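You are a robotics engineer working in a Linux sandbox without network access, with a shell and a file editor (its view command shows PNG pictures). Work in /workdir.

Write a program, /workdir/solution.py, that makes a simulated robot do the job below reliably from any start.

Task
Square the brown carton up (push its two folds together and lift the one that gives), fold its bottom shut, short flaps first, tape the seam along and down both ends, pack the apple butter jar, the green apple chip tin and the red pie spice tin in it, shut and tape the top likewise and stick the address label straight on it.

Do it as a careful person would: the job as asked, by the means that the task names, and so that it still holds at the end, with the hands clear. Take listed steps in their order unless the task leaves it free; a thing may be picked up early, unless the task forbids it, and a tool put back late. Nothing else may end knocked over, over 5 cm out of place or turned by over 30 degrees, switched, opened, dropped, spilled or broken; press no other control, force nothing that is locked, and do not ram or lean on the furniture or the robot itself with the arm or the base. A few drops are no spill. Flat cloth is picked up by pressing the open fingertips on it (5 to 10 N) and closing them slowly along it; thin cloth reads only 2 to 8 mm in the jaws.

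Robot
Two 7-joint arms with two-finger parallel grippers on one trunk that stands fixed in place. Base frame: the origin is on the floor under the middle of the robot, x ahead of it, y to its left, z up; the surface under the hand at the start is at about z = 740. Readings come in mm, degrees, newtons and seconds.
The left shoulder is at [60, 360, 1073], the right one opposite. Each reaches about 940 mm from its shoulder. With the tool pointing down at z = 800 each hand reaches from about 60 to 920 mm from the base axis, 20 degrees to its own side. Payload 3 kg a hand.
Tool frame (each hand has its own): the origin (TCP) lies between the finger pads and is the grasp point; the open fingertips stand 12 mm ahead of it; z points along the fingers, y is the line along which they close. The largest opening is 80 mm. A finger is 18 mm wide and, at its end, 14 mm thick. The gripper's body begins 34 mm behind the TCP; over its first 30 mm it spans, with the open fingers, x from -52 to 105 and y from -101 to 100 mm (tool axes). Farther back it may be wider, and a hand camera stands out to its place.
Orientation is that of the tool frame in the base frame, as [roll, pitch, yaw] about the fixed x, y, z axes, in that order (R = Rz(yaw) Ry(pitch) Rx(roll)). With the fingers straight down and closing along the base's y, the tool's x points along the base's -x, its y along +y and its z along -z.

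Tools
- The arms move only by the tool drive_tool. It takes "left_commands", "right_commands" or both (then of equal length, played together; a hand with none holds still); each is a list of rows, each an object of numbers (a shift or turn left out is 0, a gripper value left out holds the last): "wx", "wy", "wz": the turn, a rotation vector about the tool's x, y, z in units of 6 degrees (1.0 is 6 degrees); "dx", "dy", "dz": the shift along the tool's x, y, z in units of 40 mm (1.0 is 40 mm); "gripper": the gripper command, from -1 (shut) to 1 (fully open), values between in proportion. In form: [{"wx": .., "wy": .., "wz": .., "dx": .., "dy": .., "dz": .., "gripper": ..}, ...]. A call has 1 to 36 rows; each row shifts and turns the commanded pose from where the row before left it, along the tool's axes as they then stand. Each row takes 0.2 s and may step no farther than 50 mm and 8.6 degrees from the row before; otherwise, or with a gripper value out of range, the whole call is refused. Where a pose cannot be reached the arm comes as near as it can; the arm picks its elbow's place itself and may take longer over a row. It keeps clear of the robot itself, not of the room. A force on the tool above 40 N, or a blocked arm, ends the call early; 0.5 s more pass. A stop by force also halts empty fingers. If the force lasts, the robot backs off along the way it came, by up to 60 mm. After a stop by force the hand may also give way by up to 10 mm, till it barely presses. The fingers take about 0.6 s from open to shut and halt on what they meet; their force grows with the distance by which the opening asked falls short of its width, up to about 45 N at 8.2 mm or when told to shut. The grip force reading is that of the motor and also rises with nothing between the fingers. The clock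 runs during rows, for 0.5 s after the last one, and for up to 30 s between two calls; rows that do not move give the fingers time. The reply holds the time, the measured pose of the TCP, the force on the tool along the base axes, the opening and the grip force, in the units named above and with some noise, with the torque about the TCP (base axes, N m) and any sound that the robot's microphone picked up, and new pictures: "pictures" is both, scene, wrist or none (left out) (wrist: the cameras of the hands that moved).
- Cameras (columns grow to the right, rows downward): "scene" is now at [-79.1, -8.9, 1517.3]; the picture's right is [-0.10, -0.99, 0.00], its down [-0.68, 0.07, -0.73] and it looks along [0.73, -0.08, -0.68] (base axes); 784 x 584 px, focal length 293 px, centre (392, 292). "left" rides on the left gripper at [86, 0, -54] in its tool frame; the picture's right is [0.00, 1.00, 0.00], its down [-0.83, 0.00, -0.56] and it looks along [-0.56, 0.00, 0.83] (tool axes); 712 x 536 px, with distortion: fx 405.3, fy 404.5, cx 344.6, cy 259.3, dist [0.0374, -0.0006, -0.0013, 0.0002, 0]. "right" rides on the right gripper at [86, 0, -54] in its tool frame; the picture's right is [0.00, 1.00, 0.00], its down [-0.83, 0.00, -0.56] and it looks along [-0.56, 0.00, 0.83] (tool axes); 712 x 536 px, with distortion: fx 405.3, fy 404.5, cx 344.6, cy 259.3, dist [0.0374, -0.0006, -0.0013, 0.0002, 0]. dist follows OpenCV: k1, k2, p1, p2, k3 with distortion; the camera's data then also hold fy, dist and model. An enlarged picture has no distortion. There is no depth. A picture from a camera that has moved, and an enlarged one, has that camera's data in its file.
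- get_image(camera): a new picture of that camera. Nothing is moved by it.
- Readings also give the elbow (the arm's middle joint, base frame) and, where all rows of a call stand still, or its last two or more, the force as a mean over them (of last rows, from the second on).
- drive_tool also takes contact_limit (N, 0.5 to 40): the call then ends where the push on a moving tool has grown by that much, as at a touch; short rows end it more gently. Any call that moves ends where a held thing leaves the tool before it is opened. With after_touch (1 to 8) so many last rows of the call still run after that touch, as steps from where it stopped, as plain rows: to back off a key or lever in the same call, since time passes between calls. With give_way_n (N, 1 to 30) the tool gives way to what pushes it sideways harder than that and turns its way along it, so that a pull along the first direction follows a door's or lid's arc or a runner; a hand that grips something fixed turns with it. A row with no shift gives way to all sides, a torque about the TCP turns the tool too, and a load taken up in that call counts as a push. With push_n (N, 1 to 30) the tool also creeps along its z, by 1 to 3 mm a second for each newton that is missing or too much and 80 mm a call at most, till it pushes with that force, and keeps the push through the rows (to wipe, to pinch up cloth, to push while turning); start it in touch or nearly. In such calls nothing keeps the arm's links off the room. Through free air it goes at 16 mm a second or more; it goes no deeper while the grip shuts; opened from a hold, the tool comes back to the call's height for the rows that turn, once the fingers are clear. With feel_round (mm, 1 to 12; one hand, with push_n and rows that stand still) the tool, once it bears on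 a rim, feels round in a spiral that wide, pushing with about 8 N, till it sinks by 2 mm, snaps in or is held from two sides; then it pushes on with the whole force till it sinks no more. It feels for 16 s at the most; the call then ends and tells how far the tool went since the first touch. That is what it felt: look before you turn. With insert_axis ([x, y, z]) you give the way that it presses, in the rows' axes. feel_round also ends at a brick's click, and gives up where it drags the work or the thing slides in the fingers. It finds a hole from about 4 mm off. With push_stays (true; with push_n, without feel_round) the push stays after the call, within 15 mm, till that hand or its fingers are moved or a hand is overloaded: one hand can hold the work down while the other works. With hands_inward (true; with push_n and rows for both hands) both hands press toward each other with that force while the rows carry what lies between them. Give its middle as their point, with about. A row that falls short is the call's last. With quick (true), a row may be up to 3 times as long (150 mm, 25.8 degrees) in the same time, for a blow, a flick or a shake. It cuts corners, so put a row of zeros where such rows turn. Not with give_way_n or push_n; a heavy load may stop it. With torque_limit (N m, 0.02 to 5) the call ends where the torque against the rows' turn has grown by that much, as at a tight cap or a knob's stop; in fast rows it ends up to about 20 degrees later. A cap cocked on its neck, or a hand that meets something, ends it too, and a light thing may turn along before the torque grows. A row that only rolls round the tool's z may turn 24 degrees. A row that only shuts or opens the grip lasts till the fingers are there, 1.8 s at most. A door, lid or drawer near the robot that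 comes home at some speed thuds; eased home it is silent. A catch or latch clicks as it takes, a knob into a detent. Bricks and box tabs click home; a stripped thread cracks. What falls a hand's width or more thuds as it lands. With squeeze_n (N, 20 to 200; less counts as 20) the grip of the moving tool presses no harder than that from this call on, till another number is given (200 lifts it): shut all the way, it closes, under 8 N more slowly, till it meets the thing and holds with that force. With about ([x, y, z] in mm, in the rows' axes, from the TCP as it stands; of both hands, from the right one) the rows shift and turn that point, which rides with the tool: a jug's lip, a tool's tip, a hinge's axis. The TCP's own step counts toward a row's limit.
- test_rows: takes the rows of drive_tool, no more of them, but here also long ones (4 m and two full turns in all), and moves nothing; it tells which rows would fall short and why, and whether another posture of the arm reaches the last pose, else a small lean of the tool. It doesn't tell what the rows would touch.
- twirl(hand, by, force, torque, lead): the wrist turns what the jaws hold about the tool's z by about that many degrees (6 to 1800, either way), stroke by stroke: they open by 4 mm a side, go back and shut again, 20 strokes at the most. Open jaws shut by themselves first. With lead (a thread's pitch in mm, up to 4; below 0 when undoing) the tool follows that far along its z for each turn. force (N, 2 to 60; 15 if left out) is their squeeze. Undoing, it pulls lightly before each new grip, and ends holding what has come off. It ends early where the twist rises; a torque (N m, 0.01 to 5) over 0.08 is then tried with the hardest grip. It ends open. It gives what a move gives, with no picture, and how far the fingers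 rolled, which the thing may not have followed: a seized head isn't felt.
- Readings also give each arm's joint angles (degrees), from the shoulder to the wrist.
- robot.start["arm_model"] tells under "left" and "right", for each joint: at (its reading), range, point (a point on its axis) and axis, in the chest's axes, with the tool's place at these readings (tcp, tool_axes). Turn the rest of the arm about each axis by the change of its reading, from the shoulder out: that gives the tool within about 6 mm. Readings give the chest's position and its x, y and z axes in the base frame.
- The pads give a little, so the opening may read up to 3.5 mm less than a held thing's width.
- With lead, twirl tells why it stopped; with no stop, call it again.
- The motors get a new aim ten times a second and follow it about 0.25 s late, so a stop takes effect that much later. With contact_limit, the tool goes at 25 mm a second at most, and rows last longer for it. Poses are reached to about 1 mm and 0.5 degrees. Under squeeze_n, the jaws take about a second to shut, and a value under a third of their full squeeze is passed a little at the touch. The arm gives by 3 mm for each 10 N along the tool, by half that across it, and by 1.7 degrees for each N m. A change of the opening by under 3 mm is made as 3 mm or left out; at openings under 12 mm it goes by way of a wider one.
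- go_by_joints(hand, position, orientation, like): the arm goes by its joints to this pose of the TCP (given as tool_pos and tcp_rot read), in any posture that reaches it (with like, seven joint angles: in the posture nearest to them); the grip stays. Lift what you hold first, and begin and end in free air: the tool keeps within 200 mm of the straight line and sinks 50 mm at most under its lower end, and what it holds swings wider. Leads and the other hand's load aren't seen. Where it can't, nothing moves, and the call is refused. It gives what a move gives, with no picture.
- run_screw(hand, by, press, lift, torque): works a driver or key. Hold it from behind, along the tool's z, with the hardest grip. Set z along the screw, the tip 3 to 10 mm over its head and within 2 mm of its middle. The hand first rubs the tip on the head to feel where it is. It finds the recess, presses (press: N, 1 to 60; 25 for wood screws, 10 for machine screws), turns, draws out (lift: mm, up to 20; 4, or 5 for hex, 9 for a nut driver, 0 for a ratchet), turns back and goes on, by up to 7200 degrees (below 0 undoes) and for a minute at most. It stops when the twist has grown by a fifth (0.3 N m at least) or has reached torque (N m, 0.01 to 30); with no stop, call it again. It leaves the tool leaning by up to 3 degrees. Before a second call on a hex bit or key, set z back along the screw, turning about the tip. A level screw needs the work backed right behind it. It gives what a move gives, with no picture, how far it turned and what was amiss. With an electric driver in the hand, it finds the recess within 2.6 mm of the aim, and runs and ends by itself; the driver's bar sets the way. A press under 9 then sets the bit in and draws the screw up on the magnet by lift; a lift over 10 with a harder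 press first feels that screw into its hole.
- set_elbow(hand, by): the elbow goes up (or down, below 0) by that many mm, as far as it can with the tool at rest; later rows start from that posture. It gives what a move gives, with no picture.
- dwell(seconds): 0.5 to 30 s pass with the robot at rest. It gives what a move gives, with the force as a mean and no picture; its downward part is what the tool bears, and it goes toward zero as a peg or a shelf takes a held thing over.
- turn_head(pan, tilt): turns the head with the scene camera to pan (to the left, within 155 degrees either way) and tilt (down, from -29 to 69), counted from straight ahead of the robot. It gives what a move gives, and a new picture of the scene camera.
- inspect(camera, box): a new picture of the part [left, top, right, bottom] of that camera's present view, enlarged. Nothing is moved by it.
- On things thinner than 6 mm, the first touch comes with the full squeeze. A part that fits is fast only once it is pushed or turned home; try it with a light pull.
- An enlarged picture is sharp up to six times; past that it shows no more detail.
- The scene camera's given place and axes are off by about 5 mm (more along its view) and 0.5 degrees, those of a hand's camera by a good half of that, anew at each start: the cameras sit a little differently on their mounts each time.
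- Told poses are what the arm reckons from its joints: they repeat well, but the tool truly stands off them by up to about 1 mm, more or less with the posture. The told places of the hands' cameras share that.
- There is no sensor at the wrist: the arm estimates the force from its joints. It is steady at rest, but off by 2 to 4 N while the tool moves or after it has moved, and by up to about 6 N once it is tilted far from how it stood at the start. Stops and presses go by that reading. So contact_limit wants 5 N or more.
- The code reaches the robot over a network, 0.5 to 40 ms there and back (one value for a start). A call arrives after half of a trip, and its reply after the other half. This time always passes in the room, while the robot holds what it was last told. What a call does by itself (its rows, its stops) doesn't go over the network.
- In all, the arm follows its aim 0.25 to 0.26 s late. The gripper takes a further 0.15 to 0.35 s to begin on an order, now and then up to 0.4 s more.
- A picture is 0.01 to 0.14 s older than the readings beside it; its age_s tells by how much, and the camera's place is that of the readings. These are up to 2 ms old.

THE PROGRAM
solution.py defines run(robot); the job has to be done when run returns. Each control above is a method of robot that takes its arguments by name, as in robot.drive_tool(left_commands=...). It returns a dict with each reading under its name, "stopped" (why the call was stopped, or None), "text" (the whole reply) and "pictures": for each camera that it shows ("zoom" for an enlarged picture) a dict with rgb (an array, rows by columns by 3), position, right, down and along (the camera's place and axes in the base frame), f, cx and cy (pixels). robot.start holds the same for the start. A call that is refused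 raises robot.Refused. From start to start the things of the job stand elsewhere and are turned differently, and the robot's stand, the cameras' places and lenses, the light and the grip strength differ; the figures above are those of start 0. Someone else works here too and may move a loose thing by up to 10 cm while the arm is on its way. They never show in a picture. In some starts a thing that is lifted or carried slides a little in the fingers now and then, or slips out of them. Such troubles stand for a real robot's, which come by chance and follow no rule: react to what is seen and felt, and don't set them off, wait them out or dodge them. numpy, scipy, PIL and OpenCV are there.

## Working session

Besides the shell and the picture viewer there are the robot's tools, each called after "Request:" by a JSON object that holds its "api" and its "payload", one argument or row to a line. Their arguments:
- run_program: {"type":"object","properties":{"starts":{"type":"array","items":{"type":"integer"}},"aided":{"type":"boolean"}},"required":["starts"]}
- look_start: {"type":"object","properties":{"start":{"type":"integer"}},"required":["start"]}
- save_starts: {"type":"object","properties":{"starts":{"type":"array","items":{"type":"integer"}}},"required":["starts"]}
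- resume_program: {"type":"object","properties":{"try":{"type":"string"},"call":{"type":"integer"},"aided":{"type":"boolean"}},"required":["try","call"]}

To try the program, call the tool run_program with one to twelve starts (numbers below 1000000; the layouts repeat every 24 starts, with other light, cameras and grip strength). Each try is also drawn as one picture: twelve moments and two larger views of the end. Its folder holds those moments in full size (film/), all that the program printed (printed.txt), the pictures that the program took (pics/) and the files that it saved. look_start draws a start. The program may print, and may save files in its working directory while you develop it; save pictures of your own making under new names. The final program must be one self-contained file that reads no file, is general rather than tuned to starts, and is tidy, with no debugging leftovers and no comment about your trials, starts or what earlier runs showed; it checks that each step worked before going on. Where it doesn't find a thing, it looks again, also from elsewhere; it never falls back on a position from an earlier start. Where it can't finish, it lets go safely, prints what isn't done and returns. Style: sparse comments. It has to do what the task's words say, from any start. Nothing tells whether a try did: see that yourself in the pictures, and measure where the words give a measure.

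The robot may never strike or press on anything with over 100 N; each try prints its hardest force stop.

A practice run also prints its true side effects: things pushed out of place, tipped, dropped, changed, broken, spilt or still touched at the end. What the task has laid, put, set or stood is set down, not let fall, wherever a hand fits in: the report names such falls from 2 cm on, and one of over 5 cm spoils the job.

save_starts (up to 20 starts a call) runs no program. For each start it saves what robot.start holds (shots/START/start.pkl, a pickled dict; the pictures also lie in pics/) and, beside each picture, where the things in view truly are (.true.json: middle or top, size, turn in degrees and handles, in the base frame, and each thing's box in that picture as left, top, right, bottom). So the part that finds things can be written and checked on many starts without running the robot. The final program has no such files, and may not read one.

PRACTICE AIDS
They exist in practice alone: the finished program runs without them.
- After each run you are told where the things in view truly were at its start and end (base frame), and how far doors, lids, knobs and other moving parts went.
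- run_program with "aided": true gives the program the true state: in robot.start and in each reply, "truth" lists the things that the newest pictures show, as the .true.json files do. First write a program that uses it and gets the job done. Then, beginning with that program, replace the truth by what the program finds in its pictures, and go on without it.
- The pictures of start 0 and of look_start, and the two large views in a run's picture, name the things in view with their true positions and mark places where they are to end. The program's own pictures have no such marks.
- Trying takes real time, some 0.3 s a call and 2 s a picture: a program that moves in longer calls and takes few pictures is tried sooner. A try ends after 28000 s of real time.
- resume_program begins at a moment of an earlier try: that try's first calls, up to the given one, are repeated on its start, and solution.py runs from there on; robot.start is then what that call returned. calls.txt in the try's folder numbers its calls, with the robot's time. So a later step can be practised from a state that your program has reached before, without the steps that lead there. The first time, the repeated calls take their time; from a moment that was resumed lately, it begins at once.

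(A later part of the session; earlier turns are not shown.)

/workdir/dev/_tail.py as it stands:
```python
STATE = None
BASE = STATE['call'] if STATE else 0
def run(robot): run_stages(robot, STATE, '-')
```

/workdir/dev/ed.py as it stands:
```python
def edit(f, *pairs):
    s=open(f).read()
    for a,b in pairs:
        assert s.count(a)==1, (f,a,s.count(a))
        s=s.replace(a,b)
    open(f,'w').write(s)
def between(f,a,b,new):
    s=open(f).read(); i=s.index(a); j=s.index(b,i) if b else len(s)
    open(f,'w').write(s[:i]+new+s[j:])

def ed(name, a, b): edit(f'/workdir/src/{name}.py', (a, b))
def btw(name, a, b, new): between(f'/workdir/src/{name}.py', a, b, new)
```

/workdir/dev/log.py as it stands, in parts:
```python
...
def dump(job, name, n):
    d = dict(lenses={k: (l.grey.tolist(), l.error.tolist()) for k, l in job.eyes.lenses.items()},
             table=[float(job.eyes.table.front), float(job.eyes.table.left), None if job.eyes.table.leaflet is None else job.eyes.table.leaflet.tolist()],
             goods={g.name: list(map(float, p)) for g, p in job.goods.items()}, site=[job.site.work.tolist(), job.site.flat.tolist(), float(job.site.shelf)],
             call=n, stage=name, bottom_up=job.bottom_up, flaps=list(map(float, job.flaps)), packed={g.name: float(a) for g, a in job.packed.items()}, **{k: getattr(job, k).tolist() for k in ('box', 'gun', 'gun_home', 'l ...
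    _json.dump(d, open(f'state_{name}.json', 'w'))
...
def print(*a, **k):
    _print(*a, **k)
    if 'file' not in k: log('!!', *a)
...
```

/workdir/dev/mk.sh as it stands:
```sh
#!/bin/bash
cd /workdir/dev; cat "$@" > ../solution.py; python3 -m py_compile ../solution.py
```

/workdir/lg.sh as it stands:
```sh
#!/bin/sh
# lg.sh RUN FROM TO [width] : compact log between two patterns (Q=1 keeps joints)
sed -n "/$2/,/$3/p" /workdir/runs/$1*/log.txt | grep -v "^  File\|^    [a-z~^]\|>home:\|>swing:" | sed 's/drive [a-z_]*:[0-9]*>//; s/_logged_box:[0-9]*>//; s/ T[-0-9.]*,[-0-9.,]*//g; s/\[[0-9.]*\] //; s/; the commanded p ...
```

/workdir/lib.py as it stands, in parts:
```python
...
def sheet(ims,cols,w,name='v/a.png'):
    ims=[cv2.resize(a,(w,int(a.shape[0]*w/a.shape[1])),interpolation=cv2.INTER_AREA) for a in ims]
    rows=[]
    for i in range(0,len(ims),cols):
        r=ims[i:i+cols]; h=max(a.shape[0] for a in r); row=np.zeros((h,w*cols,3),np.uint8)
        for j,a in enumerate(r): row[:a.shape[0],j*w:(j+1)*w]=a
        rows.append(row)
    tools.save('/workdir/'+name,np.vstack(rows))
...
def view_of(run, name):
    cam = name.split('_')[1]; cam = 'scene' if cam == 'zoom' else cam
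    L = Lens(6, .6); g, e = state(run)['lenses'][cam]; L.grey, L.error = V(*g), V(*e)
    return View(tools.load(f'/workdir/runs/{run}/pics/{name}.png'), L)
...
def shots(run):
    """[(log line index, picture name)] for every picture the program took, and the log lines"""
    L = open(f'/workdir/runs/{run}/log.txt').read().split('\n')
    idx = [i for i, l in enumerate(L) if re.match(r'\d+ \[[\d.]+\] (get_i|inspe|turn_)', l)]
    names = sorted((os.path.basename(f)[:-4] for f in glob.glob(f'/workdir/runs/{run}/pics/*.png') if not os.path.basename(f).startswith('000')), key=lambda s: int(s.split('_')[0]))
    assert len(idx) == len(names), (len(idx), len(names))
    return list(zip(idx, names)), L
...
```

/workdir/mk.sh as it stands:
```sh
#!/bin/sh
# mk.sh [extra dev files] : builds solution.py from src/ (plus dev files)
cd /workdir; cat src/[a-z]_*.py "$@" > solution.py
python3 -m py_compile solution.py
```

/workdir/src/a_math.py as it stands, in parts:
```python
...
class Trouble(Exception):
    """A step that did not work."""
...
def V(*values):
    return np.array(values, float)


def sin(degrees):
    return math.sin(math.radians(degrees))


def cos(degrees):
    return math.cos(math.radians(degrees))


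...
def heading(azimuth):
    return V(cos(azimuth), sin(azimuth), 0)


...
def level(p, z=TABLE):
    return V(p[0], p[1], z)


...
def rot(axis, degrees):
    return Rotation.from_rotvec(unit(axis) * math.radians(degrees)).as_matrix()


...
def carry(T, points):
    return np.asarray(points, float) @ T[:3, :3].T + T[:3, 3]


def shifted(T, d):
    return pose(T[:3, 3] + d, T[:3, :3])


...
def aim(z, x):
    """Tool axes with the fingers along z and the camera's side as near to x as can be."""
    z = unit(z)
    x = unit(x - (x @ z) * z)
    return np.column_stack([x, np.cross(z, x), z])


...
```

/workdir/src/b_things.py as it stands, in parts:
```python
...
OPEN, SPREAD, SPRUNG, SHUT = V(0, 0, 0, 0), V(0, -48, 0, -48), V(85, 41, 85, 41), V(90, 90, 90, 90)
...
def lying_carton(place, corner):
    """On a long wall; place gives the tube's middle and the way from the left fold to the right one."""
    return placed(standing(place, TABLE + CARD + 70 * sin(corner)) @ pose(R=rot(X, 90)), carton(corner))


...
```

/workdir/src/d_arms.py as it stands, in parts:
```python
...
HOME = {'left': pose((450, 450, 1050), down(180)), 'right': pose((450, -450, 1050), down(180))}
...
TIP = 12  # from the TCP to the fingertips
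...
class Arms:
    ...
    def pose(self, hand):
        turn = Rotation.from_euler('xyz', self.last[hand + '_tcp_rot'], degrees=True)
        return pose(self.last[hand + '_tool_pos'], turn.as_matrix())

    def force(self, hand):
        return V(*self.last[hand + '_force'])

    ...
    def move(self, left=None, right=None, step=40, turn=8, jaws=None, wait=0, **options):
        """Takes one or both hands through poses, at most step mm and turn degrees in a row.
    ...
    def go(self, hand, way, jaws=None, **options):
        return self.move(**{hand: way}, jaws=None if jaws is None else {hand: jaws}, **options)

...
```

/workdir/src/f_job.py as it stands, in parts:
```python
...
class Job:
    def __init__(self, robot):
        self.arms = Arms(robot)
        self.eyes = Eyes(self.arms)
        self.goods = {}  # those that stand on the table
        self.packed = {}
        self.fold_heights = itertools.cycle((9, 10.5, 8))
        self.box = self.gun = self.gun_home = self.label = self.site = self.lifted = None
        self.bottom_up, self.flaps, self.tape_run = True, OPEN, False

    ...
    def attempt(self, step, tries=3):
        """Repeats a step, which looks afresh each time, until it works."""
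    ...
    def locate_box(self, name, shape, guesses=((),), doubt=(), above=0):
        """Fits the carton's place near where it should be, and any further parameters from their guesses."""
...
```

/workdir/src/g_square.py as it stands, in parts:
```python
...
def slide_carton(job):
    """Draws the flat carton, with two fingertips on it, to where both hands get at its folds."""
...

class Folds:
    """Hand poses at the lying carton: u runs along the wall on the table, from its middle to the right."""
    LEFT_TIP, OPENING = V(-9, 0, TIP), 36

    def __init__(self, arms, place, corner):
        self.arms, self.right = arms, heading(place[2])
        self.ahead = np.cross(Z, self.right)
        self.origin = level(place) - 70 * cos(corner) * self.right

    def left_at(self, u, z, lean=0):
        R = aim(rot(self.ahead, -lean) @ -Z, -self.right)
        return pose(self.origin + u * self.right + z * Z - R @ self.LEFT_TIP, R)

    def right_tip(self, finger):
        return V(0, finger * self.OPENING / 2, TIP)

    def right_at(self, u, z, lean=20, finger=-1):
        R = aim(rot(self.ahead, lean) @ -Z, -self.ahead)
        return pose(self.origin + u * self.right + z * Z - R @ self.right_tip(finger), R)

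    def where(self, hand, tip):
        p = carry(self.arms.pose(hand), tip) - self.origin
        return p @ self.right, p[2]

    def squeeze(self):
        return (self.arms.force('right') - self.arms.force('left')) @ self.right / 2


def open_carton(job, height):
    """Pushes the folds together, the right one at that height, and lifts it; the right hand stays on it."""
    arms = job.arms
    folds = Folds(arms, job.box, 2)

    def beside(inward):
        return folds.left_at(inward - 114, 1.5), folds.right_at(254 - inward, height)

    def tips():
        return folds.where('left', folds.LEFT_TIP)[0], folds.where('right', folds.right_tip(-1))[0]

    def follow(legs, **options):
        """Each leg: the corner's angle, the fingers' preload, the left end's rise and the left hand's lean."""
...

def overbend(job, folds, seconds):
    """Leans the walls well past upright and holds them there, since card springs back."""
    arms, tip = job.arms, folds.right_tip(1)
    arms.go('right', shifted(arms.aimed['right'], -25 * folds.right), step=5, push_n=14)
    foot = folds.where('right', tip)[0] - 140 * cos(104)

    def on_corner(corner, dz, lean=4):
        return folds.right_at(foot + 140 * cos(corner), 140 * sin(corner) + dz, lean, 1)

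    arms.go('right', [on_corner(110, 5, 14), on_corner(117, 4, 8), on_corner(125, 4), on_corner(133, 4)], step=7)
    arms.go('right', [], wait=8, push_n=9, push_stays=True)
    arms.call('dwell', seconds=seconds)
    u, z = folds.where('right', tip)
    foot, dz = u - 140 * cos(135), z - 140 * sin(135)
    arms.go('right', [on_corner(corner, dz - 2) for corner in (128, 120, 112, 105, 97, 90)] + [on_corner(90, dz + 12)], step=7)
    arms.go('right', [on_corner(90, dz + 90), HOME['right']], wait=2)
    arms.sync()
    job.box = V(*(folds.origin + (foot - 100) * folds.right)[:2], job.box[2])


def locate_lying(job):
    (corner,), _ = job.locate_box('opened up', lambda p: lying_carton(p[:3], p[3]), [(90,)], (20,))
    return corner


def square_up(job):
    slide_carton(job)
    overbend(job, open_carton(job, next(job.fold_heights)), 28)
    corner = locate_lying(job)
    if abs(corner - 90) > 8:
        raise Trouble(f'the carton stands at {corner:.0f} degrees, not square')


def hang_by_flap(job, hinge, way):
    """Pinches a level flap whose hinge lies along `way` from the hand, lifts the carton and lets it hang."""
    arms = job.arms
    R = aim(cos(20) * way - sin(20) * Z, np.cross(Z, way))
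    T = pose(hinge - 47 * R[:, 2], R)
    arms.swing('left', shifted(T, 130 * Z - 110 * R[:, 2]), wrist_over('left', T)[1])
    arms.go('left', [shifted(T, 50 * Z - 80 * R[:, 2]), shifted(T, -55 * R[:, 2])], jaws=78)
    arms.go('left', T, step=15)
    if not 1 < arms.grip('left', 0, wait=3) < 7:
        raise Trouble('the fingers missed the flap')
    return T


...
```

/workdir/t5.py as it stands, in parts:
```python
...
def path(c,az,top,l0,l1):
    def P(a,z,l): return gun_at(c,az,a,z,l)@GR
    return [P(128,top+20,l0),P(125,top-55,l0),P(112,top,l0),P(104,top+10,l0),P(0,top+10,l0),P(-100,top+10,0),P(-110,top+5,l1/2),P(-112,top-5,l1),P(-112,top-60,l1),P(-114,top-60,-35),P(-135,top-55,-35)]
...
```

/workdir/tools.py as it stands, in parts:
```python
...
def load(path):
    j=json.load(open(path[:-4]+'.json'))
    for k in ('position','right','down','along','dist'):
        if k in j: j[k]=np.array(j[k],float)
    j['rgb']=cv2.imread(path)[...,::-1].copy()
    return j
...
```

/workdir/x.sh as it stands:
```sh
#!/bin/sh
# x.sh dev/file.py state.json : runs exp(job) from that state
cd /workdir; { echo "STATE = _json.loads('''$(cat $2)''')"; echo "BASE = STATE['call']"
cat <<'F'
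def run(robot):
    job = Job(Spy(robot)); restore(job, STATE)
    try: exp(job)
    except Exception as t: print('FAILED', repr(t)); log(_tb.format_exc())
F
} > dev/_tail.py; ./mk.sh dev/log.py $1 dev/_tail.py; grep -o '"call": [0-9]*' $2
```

```bash
cd /workdir && python3 - <<'E'
import sys; sys.path.insert(0,'dev')
from ed import *
btw('g_square', 'class Folds:', 'def overbend(', '''class Folds:
    """Hand poses at the lying carton: u runs along the wall on the table, from its middle to the right."""
    LEFT_TIP, OPENING = V(-9, 0, TIP), 36
    # Each leg: the corner's angle, the fingers' preload, the left end's rise and the left hand's lean.
    LEGS = np.array([(30, 4, 0, 0), (40, 2, 0, 0), (48, 1, 0, 0), (54, 1, 2, 14), (62, 1, 4, 27), (72, 0, 7, 38),
                     (80, 0, 7, 40), (88, 0, 7, 40)])

    def __init__(self, arms, place, corner):
        self.arms, self.corner, self.right = arms, corner, heading(place[2])
        self.ahead = np.cross(Z, self.right)
        self.origin = level(place) - 70 * cos(corner) * self.right
        self.ends = V(-240, 99) + 140 * cos(corner) + 2 * sin(corner)  # where the folds would be if it were flat

    def left_at(self, u, z, lean=0):
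        R = aim(rot(self.ahead, -lean) @ -Z, -self.right)
        return pose(self.origin + u * self.right + z * Z - R @ self.LEFT_TIP, R)

    def right_tip(self, finger):
        return V(0, finger * self.OPENING / 2, TIP)

    def right_at(self, u, z, lean=20, finger=-1):
        R = aim(rot(self.ahead, lean) @ -Z, -self.ahead)
        return pose(self.origin + u * self.right + z * Z - R @ self.right_tip(finger), R)

    def hands(self, legs, up=0):
        left, right = self.ends
        return ([self.left_at(left + 140 * (1 - cos(corner)) - 4 * sin(corner) + 200 * (1 - cos(rise)) + preload,
                              1.5 + 200 * sin(rise) + up, lean) for corner, preload, rise, lean in legs],
                [self.right_at(right - preload, 140 * sin(corner) + 1 + up) for corner, preload, _, _ in legs])

    def where(self, hand, tip):
        p = carry(self.arms.pose(hand), tip) - self.origin
        return p @ self.right, p[2]

    def tips(self):
        return V(self.where('left', self.LEFT_TIP)[0], self.where('right', self.right_tip(-1))[0])

    def squeeze(self):
        return (self.arms.force('right') - self.arms.force('left')) @ self.right / 2


def break_open(job, height):
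    """Pushes the flat carton's folds together, the right one at that height, and lifts that one."""
    arms = job.arms
    folds = Folds(arms, job.box, 2)

    def beside(inward):
        return folds.left_at(inward - 114, 1.5), folds.right_at(254 - inward, height)

    arms.move(folds.left_at(-114, 130), folds.right_at(254, 130), jaws={'left': 45, 'right': folds.OPENING})
    arms.move(folds.left_at(-114, 35), folds.right_at(254, 40), step=30)
    if arms.move(*beside(0), step=8, wait=2, contact_limit=12):
        raise Trouble('a finger struck the flat carton')
    idle, inward = folds.squeeze(), 12
    while True:
        arms.move(*beside(inward), step=3, wait=2)
        if folds.squeeze() - idle > 29:
            break
        inward += min(8, (32 - folds.squeeze() + idle) * 0.42)
        if inward > 42:
            arms.move(*beside(0), step=5)
            raise Trouble('the folds do not push back')
    folds.ends = folds.tips()
    give = (np.ptp(folds.ends) - 368) / 2 + inward
    arms.move(*folds.hands([(6, give, 0, 0), (10, give, 0, 0), (14, give * 0.8, 0, 0), (20, give * 0.45, 0, 0)]), step=5, wait=1)
    if np.ptp(folds.ends) - np.ptp(folds.tips()) < 4.2:
        arms.move(*[[near, far] for near, far in zip(beside(14), beside(0))], step=5)
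        raise Trouble('the fold does not give')
    return folds


def take_folds(job, corner):
    """Sets the hands to a carton that is already partly open."""
    arms = job.arms
    folds = Folds(arms, job.box, corner)
    lean = np.interp(corner, folds.LEGS[:, 0], folds.LEGS[:, 3])
    clear = [(corner, -14, 0, lean)]
    arms.move(*folds.hands(clear, 130), jaws={'left': 45, 'right': folds.OPENING})
    arms.move(*folds.hands(clear, 35), step=30)
    if arms.move(*folds.hands(clear), step=8, wait=2, contact_limit=12):
        raise Trouble('a finger struck the carton')
    arms.move(*folds.hands([(corner, 2, 0, lean)]), step=4)
    return folds


def raise_walls(arms, folds):
    """Brings the folds together until the walls stand; the right hand then keeps the carton from springing back."""
    legs = [(corner, preload, min(rise, (corner - folds.corner) / 3), lean)
            for corner, preload, rise, lean in folds.LEGS if corner > folds.corner]
    arms.move(*folds.hands(legs), step=7, turn=4)
    T = arms.aimed['right']
    arms.go('right', [T] * 4 + [shifted(T, -15 * folds.right)], step=4, push_n=17, push_stays=True)
    T = arms.aimed['left']
    arms.go('left', [shifted(T, -15 * folds.right), shifted(T, 20 * Z - 45 * folds.right)], step=8)
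    arms.go('left', [shifted(T, 130 * Z - 110 * folds.right), HOME['left']])


''')
btw('g_square', 'def locate_lying(', 'def hang_by_flap(', '''def locate_lying(job):
    (corner,), _ = job.locate_box('lying', lambda p: lying_carton(p[:3], p[3]), [(90,), (65,), (40,), (12,)], (20,))
    return corner


def square_up(job):
    corner = locate_lying(job) if job.squeezed else 0
    if corner < 7:
        slide_carton(job)
        job.squeezed = True
    if corner < 82:
        folds = break_open(job, next(job.fold_heights)) if corner < 7 else take_folds(job, corner)
        raise_walls(job.arms, folds)
        overbend(job, folds, 28)
        corner = locate_lying(job)
    if abs(corner - 90) > 8:
        raise Trouble(f'the carton stands at {corner:.0f} degrees, not square')


''')
ed('f_job', "self.bottom_up, self.flaps, self.tape_run = True, OPEN, False", "self.squeezed, self.bottom_up, self.flaps, self.tape_run = False, True, OPEN, False")
E
cat > dev/x20.py <<'E'
def exp(job):
    job.box = V(650, 40, -90); job.squeezed = True
    job.attempt(square_up, 2)
    job.attempt(stand_bottom_up, 1)
E
python3 - <<'E'
import json
d=json.load(open('/workdir/runs/075_start25/state_room.json')); d['call']=88; print(d['site'], d['box']); json.dump(d,open('/workdir/dev/s_sq25.json','w'))
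E
./x.sh dev/x20.py dev/s_sq25.json
```

```text
[[646.0, -15.0, -3.0], [646.0, 40.0, -90.0], 375.0] [730.7721139055844, -109.06477098690168, -90.07833066618427]
"call": 88
```

Request:
{"api": "resume_program", "payload": {
  "try": "075_start25",
  "call": 88,
  "aided": true
}}

```text
start 25: the program ran to its end; ended at 254 s after 31 calls; force stops 1, the hardest at 40 N; side effects: none; picture: runs/076_start25/film.png
truly, at the start (base frame, mm): brown carton middle [730.0, -40.0, 742.0], turned -90.0 degrees; apple butter jar middle [653.0, 194.0, 773.0], turned -56.0 degrees; brown carton inside top [685.0, -40.0, 813.0], turned -90.0 degrees; green apple chip tin middle [687.0, 276.0, 775.0], turned 80.0 degrees; red pie spice tin middle [719.0, 100.0, 767.0], turned -21.0 degrees; address label middle [650.0, -390.0, 815.0], turned -90.0 degrees; brown carton back bottom flap middle [644.0, -180.0, 751.0], turned to 0.0 degrees (shut 90.0, open 0.0); label feeder middle [676.0, -390.0, 777.0], turned -90.0 degrees; brown carton back wall middle [730.0, -180.0, 751.0], turned to 178.0 degrees (shut 90.0, open 0.0); brown carton left bottom flap middle [648.0, -10.0, 748.0], turned to 0.0 degrees (shut 90.0, open 0.0); brown carton front bottom flap middle [644.0, -40.0, 742.0], turned to 0.0 degrees (shut 90.0, open 0.0); brown carton back top flap middle [816.0, -180.0, 751.0], turned to 0.0 degrees (shut 90.0, open 0.0); brown carton left wall middle [730.0, -10.0, 748.0], turned to 2.0 degrees (shut 90.0, open 0.0); red tape gun middle [779.0, -526.0, 769.0], turned 10.0 degrees; brown carton front top flap middle [816.0, -40.0, 742.0], turned to 0.0 degrees (shut 90.0, open 0.0); brown carton left top flap middle [812.0, -10.0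, 748.0], turned to 0.0 degrees (shut 90.0, open 0.0)
truly, at the end (base frame, mm): brown carton middle [636.0, -87.0, 861.0], turned -3.0 degrees; apple butter jar middle [806.0, 377.0, 773.0], turned -56.0 degrees; brown carton inside top [639.0, -15.0, 906.0], turned -3.0 degrees; green apple chip tin middle [605.0, 374.0, 775.0], turned 50.0 degrees; red pie spice tin middle [706.0, 375.0, 767.0], turned 24.0 degrees; address label middle [650.0, -390.0, 815.0], turned -90.0 degrees; label feeder middle [676.0, -390.0, 777.0], turned -90.0 degrees; brown carton front bottom flap middle [636.0, -87.0, 948.0], turned to 0.1 degrees (shut 90.0, open 0.0)
truly, parts that move: brown carton back bottom flap turns from 90 (shut) to 0 (open) degrees: 0 at the start, -10.6 to 0 on the way, -0.1 at the end; brown carton back wall turns from 90 (shut) to 0 (open) degrees: 178 at the start, 45 to 178 on the way, 93.2 at the end; brown carton left bottom flap turns from 90 (shut) to 0 (open) degrees: 0 at the start, 0 to 0 on the way, -0 at the end; brown carton front bottom flap turns from 90 (shut) to 0 (open) degrees: 0 at the start, 0 to 0.1 on the way, 0.1 at the end; brown carton back top flap turns from 90 (shut) to 0 (open) degrees: 0 at the start, 0 to 0 on the way, 0 at the end; brown carton left wall turns from 90 (shut) to 0 (open) degrees: 2 at the start, 2 to 135 on the way, 86.8 at the end; brown carton front top flap turns from 90 (shut) to 0 (open) degrees: 0 at the start, 0 to 0.1 on the way, 0.1 at the end; brown carton left top flap turns from 90 (shut) to 0 (open) degrees: 0 at the start, 0 to 0 on the way, -0 at the end
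```

```bash
cd /workdir && Q=1 ./lg.sh 076_start25 "." "XXXX" 230 | head -24
```

```text
89 get_i restore:1987 left wall=45.1 [648.0, 34.0, 742.0] -90.0 0
92 inspe locate_box:846  [648.0, 34.0, 742.0] -90.0 0
      box lying [648.6 -14.9 -90.3] [45.2]
93 take_folds:1162 |l p648.3,158.4,884.0 F0.1,-0.7,0.6 o45.1 g0 q6,27,13,111,-9,43,-66 |r p647.2,-165.2,987.0 F-1.0,0.2,-2.0 o36.0 g0 q10,15,5,113,24,49,-1 
94 take_folds:1163 |l p648.2,158.3,788.6 F0.8,-0.7,2.6 o45.1 g0 q8,38,11,110,-12,33,-64 |r p647.3,-165.1,892.3 F-0.7,0.8,-0.7 o36.0 g0 q10,24,6,115,27,38,-6 
95 take_folds:1164 |l p648.3,158.0,753.1 F0.5,-0.1,2.4 o45.1 g0 q9,43,10,108,-13,30,-63 |r p647.2,-165.0,857.7 F-0.4,1.1,0.8 o36.0 g0 q9,28,7,115,29,35,-8 
96 take_folds:1166 |l p647.8,142.2,752.9 F0.8,1.5,2.5 o45.1 g0 q10,43,10,107,-13,31,-62 |r p647.1,-149.3,857.4 F-1.4,-0.5,-1.0 o36.0 g1 q10,29,7,114,28,35,-6 
97 raise_walls:1174 |l p646.8,56.1,768.7 F-0.6,0.7,3.5 o45.1 g0 q-21,59,45,108,6,18,-91 |r p647.1,-151.2,897.5 F-1.5,-0.3,-0.3 o36.0 g1 q10,24,6,115,27,39,-4 
98 raise_walls:1176 |r p649.2,-133.2,888.4 F-0.5,-4.7,6.7 o37.8 g4 q12,26,7,113,27,37,-3 
99 raise_walls:1178 |l p647.8,100.0,788.7 F-0.9,-2.8,3.1 o45.1 g0 q-27,56,48,112,6,21,-93 
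100 raise_walls:1179 |l p450.1,450.3,1050.0 F0.4,-0.6,0.6 o45.1 g0 q-72,-42,54,145,36,68,-42 
101 overbend:1185 |r p647.9,-95.9,855.4 F-1.7,-0.4,1.0 o35.7 g0 q14,31,8,111,27,34,-1 
102 overbend:1191 |r p648.1,-33.6,864.6 F-1.0,1.9,3.6 o36.0 g1 q30,35,-2,100,7,43,24 
103 overbend:1192 |r p648.0,-32.9,856.5 F-2.6,0.1,8.3 o35.7 g0 q30,36,-2,100,7,42,24 
104 dwell square_up:1215>overbend:1193 |l p450.4,449.8,1050.1 F0.0,1.9,2.1 o45.1 g0 q-72,-42,54,145,36,68,-42 |r p648.7,-32.8,856.4 F-0.6,0.5,9.4 o35.7 g0 q30,36,-2,100,7,42,24 
105 overbend:1196 |r p647.0,-132.7,908.5 F-0.9,0.7,-1.9 o35.7 g0 q24,25,-3,110,7,44,16 
106 overbend:1197 |r p449.4,-451.6,1049.9 F0.5,2.3,-0.4 o35.7 g0 q7,-26,-19,147,-10,58,-6 
108 inspe locate_box:846 right wall=91.6 [647.0, -49.0, 742.0] -90.0 0
      box lying [647.7 -45.8 -90. ] [91.6]
109 inspe locate_box:846 right wall=91.6 [647.0, -49.0, 742.0] -90.0 0
      box lying [647.7 -45.9 -90.1] [91.6]
111 hang_by_flap:1227 |l p500.1,-43.8,920.0 F1.9,-1.7,-0.4 o78.0 g0 q57,19,-4,130,-112,53,59 
112 hang_by_flap:1228 |l p552.3,-42.8,901.0 F0.3,-1.8,-1.2 o78.0 g0 q53,25,-6,122,-116,49,60 
113 hang_by_flap:1229 |l p552.2,-43.3,902.1 F0.4,-2.1,0.9 o4.5 g23 q53,25,-6,123,-116,50,60 
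```

```bash
cd /workdir && for r in 44 46 47 30; do echo "== $r"; grep -n "taped\|Trying\|== tape\|== fold\|snap" runs/075_start$r/log.txt | grep -v "get_i\|drive\|inspe" | cut -c1-110 | tr '\n' ';' | cut -c1-1200; echo; done
```

```text
== 44
194:== fold1 done, call 154, t=352 box [646.4 -11.7  -2.7];208:!! Trying again: stopped in row 6 (right hand): the held thing left the tool; the commanded pose is now th;268:      taped True;269:      taped True;274:      taped True;275:== tape1 done, call 226, t=511 box [646.2 -11.   -2.6];289:      taped True;402:!! Trying again: the red pie spice tin is not where it was;492:== fold2 done, call 385, t=842 box [647.6 -14.   -2.2];542:      taped True;543:      taped True;548:      taped False;549:!! Trying again: the tape does not run along the seam and down both ends;605:      taped True;606:      taped True;611:      taped True;612:== tape2 done, call 489, t=1102 box [647.7 -13.5  -1.9];

== 46
189:== fold1 done, call 149, t=326 box [609.9   9.2   0.2];242:!! Trying again: the tape does not run along the seam and down both ends;295:!! Trying again: the tape does not run along the seam and down both ends;351:      taped True;352:      taped True;357:      taped True;358:== tape1 done, call 300, t=681 box [611.7   8.9   0.8];372:      taped True;565:== fold2 done, call 453, t=999 box [614.7  10.3   1.3];620:      taped True;621:      taped True;626:      taped True;627:== tape2 done, call 507, t=1127 box [615.2  10.    1.2];

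== 47
192:== fold1 done, call 152, t=333 box [609.   16.6   1.5];247:      taped True;248:      taped True;253:      taped False;254:!! Trying again: the tape does not run along the seam and down both ends;307:      taped True;308:      taped True;313:      taped True;314:== tape1 done, call 258, t=583 box [612.4  15.2   2.4];328:      taped True;519:== fold2 done, call 409, t=899 box [610.8  12.6   1.4];571:      taped True;572:      taped True;577:      taped True;578:== tape2 done, call 460, t=1023 box [611.1  12.8   1.4];598:!! Trying again: stopped in row 4 (left hand): the force on the tool passed its limit at 40 N (the reading;612:!! Trying again: the address label is not to be seen;

== 30
193:== fold1 done, call 153, t=343 box [607.   13.    1.1];248:      taped True;249:      taped True;254:      taped True;255:== tape1 done, call 207, t=468 box [606.7  12.7   1. ];269:      taped True;460:== fold2 done, call 358, t=791 box [608.2  15.9   0.9];510:      taped True;511:      taped False;512:!! Trying again: the tape does not run along the seam and down both ends;535:!! Trying again: stopped in row 10 (left hand): the force on the tool passed its limit at 40 N (the readin;589:      taped True;590:      taped True;595:      taped True;596:== tape2 done, call 476, t=1069 box [608.8  15.3   0.9];616:!! Trying again: stopped in row 3 (left hand): the force on the tool passed its limit at 48 N (the reading;630:!! Trying again: the address label is not to be seen;
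```

```bash
cd /workdir && sed -i 's/V(-240, 99) + 140/V(-240, 97) + 140/' src/g_square.py && cat > t12.py <<'E'
from lib import *
ims=[]
for run,ln in (('075_start44',548),('075_start47',253),('075_start30',511),('075_start46',242),('075_start46',295),('075_start44',611)):
    S,L=shots(run)
    prev=[(i,n) for i,n in S if i<ln-1]
    i,n=prev[-1] if run!='075_start30' and run!='075_start46' else prev[-2]
    print(run,n,L[i][:200])
    ims.append(np.clip(view_of(run,n).rgb,0,255).astype(np.uint8))
sheet(ims,3,560)
E
python3 t12.py
```

```text
075_start44 484_left 433 [965.6] get_i fully_taped:1584>look_over:755 back B=90.0 back T=90.3 front B=90.0 front T=90.3 left B=89.7 left T=90.0 left wall=89.9 right T=90.0 right wall=89.9 [645.0, -86.0, 792.0] 178.0 90
075_start47 242_left 205 [454.9] get_i fully_taped:1584>look_over:755 back B=90.3 back T=1.0 front B=90.3 left B=90.0 left wall=89.8 right B=90.0 right wall=89.8 [614.0, -56.0, 861.0] 2.0 90
075_start30 449_zoom 400 [896.5] inspe _logged_box:1961>locate_box:846  [610.0, -56.0, 792.0] -179.0 90
075_start46 230_zoom 194 [432.8] inspe _logged_box:1961>locate_box:846  [611.0, -62.0, 861.0] 0.0 90
075_start46 282_zoom 242 [548.7] inspe _logged_box:1961>locate_box:846  [611.0, -62.0, 861.0] 0.0 90
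075_start44 541_left 488 [1098.8] get_i fully_taped:1584>look_over:755 back B=90.0 back T=90.3 front B=90.0 front T=90.3 left B=89.7 left T=90.0 left wall=89.9 right T=90.0 right wall=89.9 [645.0, -86.0, 792.0] 178.0 90
```

View /workdir/v/a.png

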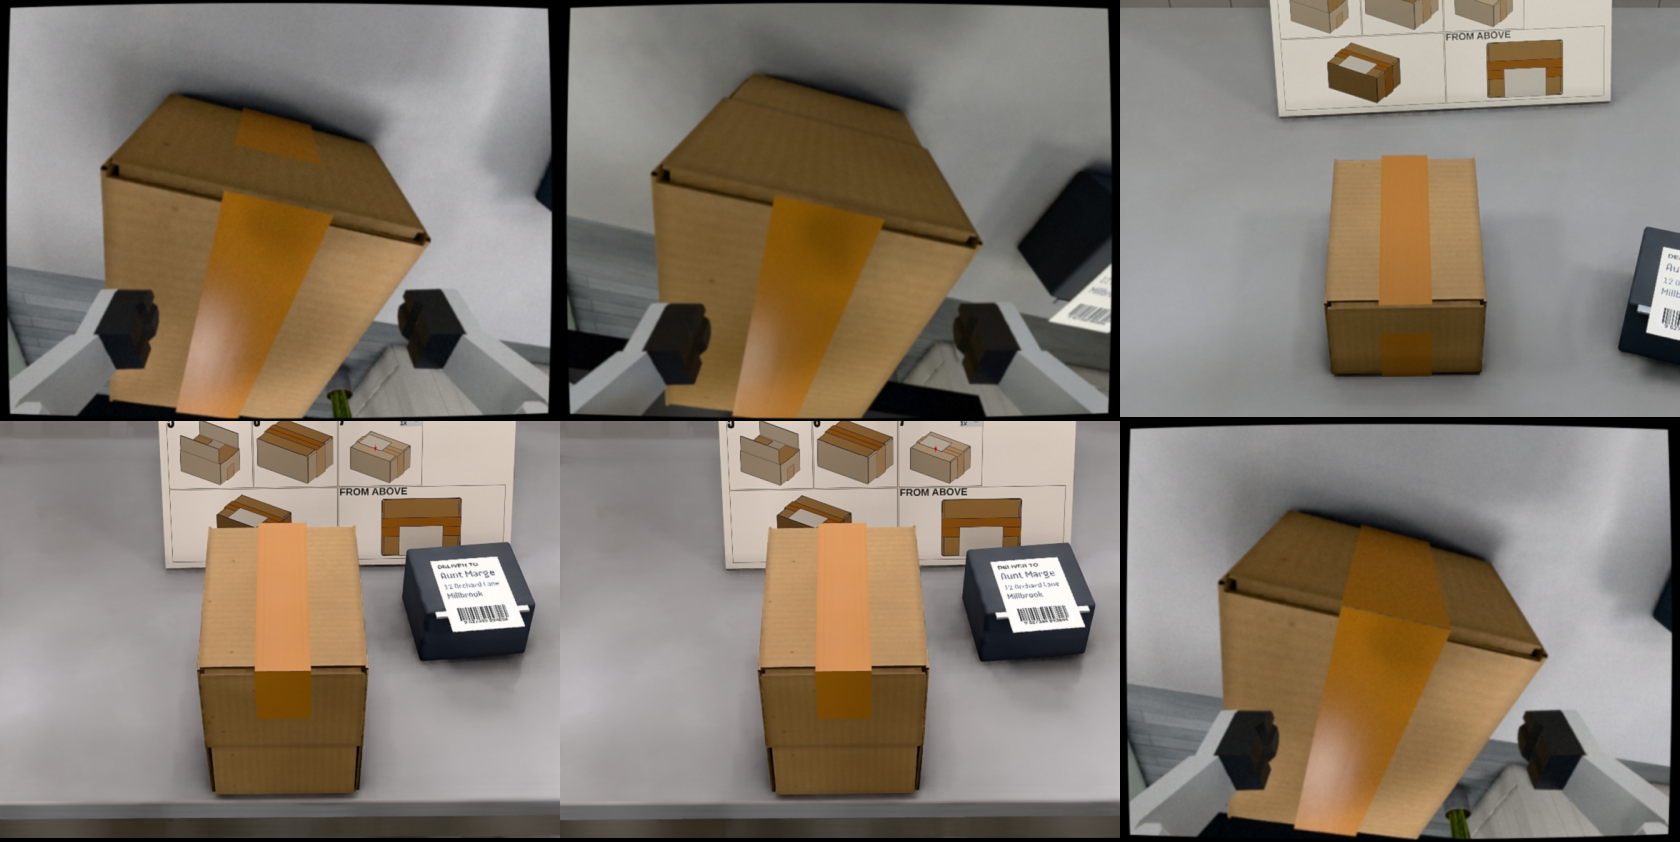

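```bash
cd /workdir && sed -n 232,242p runs/075_start46/log.txt | cut -c1-150 | grep -v drive; sed -n 286,295p runs/075_start46/log.txt | cut -c1-150| grep -v drive; f() { sed -n "$2p" runs/075_start$1/log.txt | grep "run_tape\|bear\|roll" | sed 's/drive [a-z_]*:[0-9]*>//; s/\[[0-9.]*\] //; s/ q[-0-9,]*//g' | cut -c1-150; }; echo 47; f 47 200,236; echo 44; f 44 500,520
```

```text
193 [432.8] go_by home:704>swing:680 |l p450.1,450.0,1049.9 F2.2,1.1,2.1 o60.1 g0 q-13,-24,-0,147,0,57,-13 
194 [432.8] inspe _logged_box:1961>locate_box:846  [611.0, -62.0, 861.0] 0.0 90
196 [436.4] get_i locate_box:854>look_over:755 back B=90.1 back T=1.7 front B=90.1 left B=89.8 left wall=89.9 right B=89.8 [611.0, -62.0, 861.0] 0.0 9
      box standing [610.5   9.2   0.3] [93.5 87.2 90.  86.  90. ]
      locate_standing [85. 84. 85.  4.]
!! Trying again: the tape does not run along the seam and down both ends
241 [548.7] go_by home:704>swing:680 |r p450.6,-449.8,1050.2 F-1.7,0.3,0.4 o46.0 g0 q-12,-24,-1,147,-0,57,-13 
242 [548.7] inspe _logged_box:1961>locate_box:846  [611.0, -62.0, 861.0] 0.0 90
244 [552.2] get_i locate_box:854>look_over:755 back B=90.1 back T=1.2 front B=90.1 front T=1.2 left B=89.8 left wall=89.8 right B=89.8 right wall=89.8
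      box standing [611.2   8.9   0.5] [92.3 86.5 90.  85.3 90. ]
      locate_standing [85. 84. 85.  4.]
!! Trying again: the tape does not run along the seam and down both ends
47
167 run_tape:1517 |r p662.7,-178.1,1162.3 F-4.0,-1.4,-6.6 T0.26,-0.10,-0.31 o22.0 g44 
168 run_tape:1519 |r p770.7,24.9,1142.1 F-3.2,-0.8,-6.3 T0.31,-0.15,-0.18 o22.0 g45 
169 run_tape:1520 |r p761.3,25.0,1050.0 F-3.3,-0.8,-4.8 T0.17,-0.07,-0.18 o22.0 g44 
170 bear:1504 |r p742.9,24.7,1050.5 F-1.6,-0.9,-5.6 T0.34,-0.08,-0.09 o22.0 g44 
171 bear:1504 |r p739.2,24.3,1051.4 F1.9,-0.1,-6.2 T0.37,-0.61,-0.14 o22.0 g44 
172 roll:1514 |r p742.0,24.0,1117.7 F-1.5,-0.1,-4.1 T0.13,-0.14,0.06 o22.0 g44 
173 run_tape:1524 |r p753.5,23.9,1112.1 F-3.9,-2.8,-4.4 T0.11,-0.08,-0.28 o22.0 g43 
174 bear:1504 |r p753.5,24.3,1101.3 F-3.6,-1.2,-2.9 T0.20,-0.22,-0.30 o22.0 g44 
175 bear:1504 |r p753.6,24.6,1099.9 F-3.0,-0.8,1.3 T0.05,-0.11,-0.31 o22.0 g44 heard: rip
176 bear:1504 |r p753.8,24.7,1099.6 F-2.6,-0.7,3.5 T0.04,-0.09,-0.31 o22.0 g45 
177 roll:1514 |r p709.0,22.3,1088.2 F-1.9,-1.9,1.6 T0.32,0.24,-0.21 o22.0 g44 heard: rip, rip
178 hold_from_the_side:1475 |l p535.9,14.4,947.2 F0.3,-1.3,-0.1 T0.26,-0.11,-0.21 o70.0 g0 
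179 hold_from_the_side:1476 |l p618.7,74.8,956.7 F-1.2,0.2,-0.4 T-0.05,0.07,0.03 o59.9 g0 
180 hold_from_the_side:1478 |l p620.9,74.4,928.4 F-0.1,0.0,15.9 T-0.07,0.24,0.19 o59.9 g0 
181 roll:1514 |r p561.9,20.2,1099.0 F-1.2,-2.8,10.9 T0.10,0.41,-0.21 o22.0 g44 heard: rip, rip, rip, rip
182 run_tape:1534 |r p344.8,16.3,1014.5 F-4.1,-0.6,-3.0 T0.00,0.11,-0.28 o22.1 g44 
183 bear:1504 |r p352.4,16.3,1013.2 F-9.2,1.9,-3.4 T-0.03,0.55,-0.35 o22.1 g44 heard: rip
184 roll:1514 |r p352.4,16.6,973.1 F-9.1,0.1,-1.6 T-0.14,0.57,-0.19 o22.1 g44 heard: rip
185 run_tape:1539 |r p377.7,17.9,1001.4 F-8.5,-0.7,-6.4 T0.18,0.55,-0.45 o22.1 g44 
186 run_tape:1539 |r p403.2,18.0,1020.5 F-6.2,-1.3,-6.4 T0.22,0.45,-0.18 o22.1 g44 heard: snap
187 run_tape:1542 |r p375.8,17.7,1020.5 F-1.4,-0.2,-3.8 T0.06,0.12,-0.11 o22.1 g44 
44
400 run_tape:1517 |r p701.2,-211.7,1091.4 F-0.3,0.3,-3.5 T-0.18,0.10,-0.02 o22.1 g28 
401 run_tape:1519 |r p808.4,-16.4,1069.9 F2.0,1.0,-4.0 T-0.13,0.18,0.18 o22.1 g28 
402 run_tape:1520 |r p798.2,-15.4,978.0 F-1.4,0.7,-4.0 T-0.22,0.00,-0.06 o22.1 g28 
403 bear:1504 |r p780.1,-15.5,978.7 F3.9,0.5,-3.3 T-0.27,-0.45,0.20 o22.1 g28 
404 roll:1514 |r p782.9,-15.5,1044.8 F0.1,2.0,-5.2 T-0.11,0.07,0.08 o22.1 g28 
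405 run_tape:1524 |r p790.4,-15.3,1039.2 F-1.1,1.9,-4.0 T-0.17,0.10,-0.02 o22.1 g28 
406 bear:1504 |r p790.3,-16.0,1031.2 F0.6,1.7,2.9 T-0.31,0.30,0.08 o22.1 g28 heard: rip
407 roll:1514 |r p745.9,-14.1,1018.9 F2.0,1.0,3.4 T-0.25,0.54,0.09 o22.1 g28 heard: rip, rip
408 hold_from_the_side:1475 |l p573.2,-10.2,875.4 F-0.4,0.8,-2.5 T-0.07,0.02,0.19 o69.9 g0 
409 hold_from_the_side:1476 |l p660.7,43.6,884.7 F-1.2,2.1,-0.2 T-0.16,-0.20,0.22 o59.8 g0 
410 hold_from_the_side:1478 |l p660.6,43.7,859.2 F-4.9,4.3,20.5 T-0.25,0.19,0.07 o59.8 g0 
411 roll:1514 |r p597.0,-7.1,1028.0 F-3.2,0.4,-0.8 T-0.16,0.72,-0.01 o22.1 g28 heard: rip, rip, rip, rip
```

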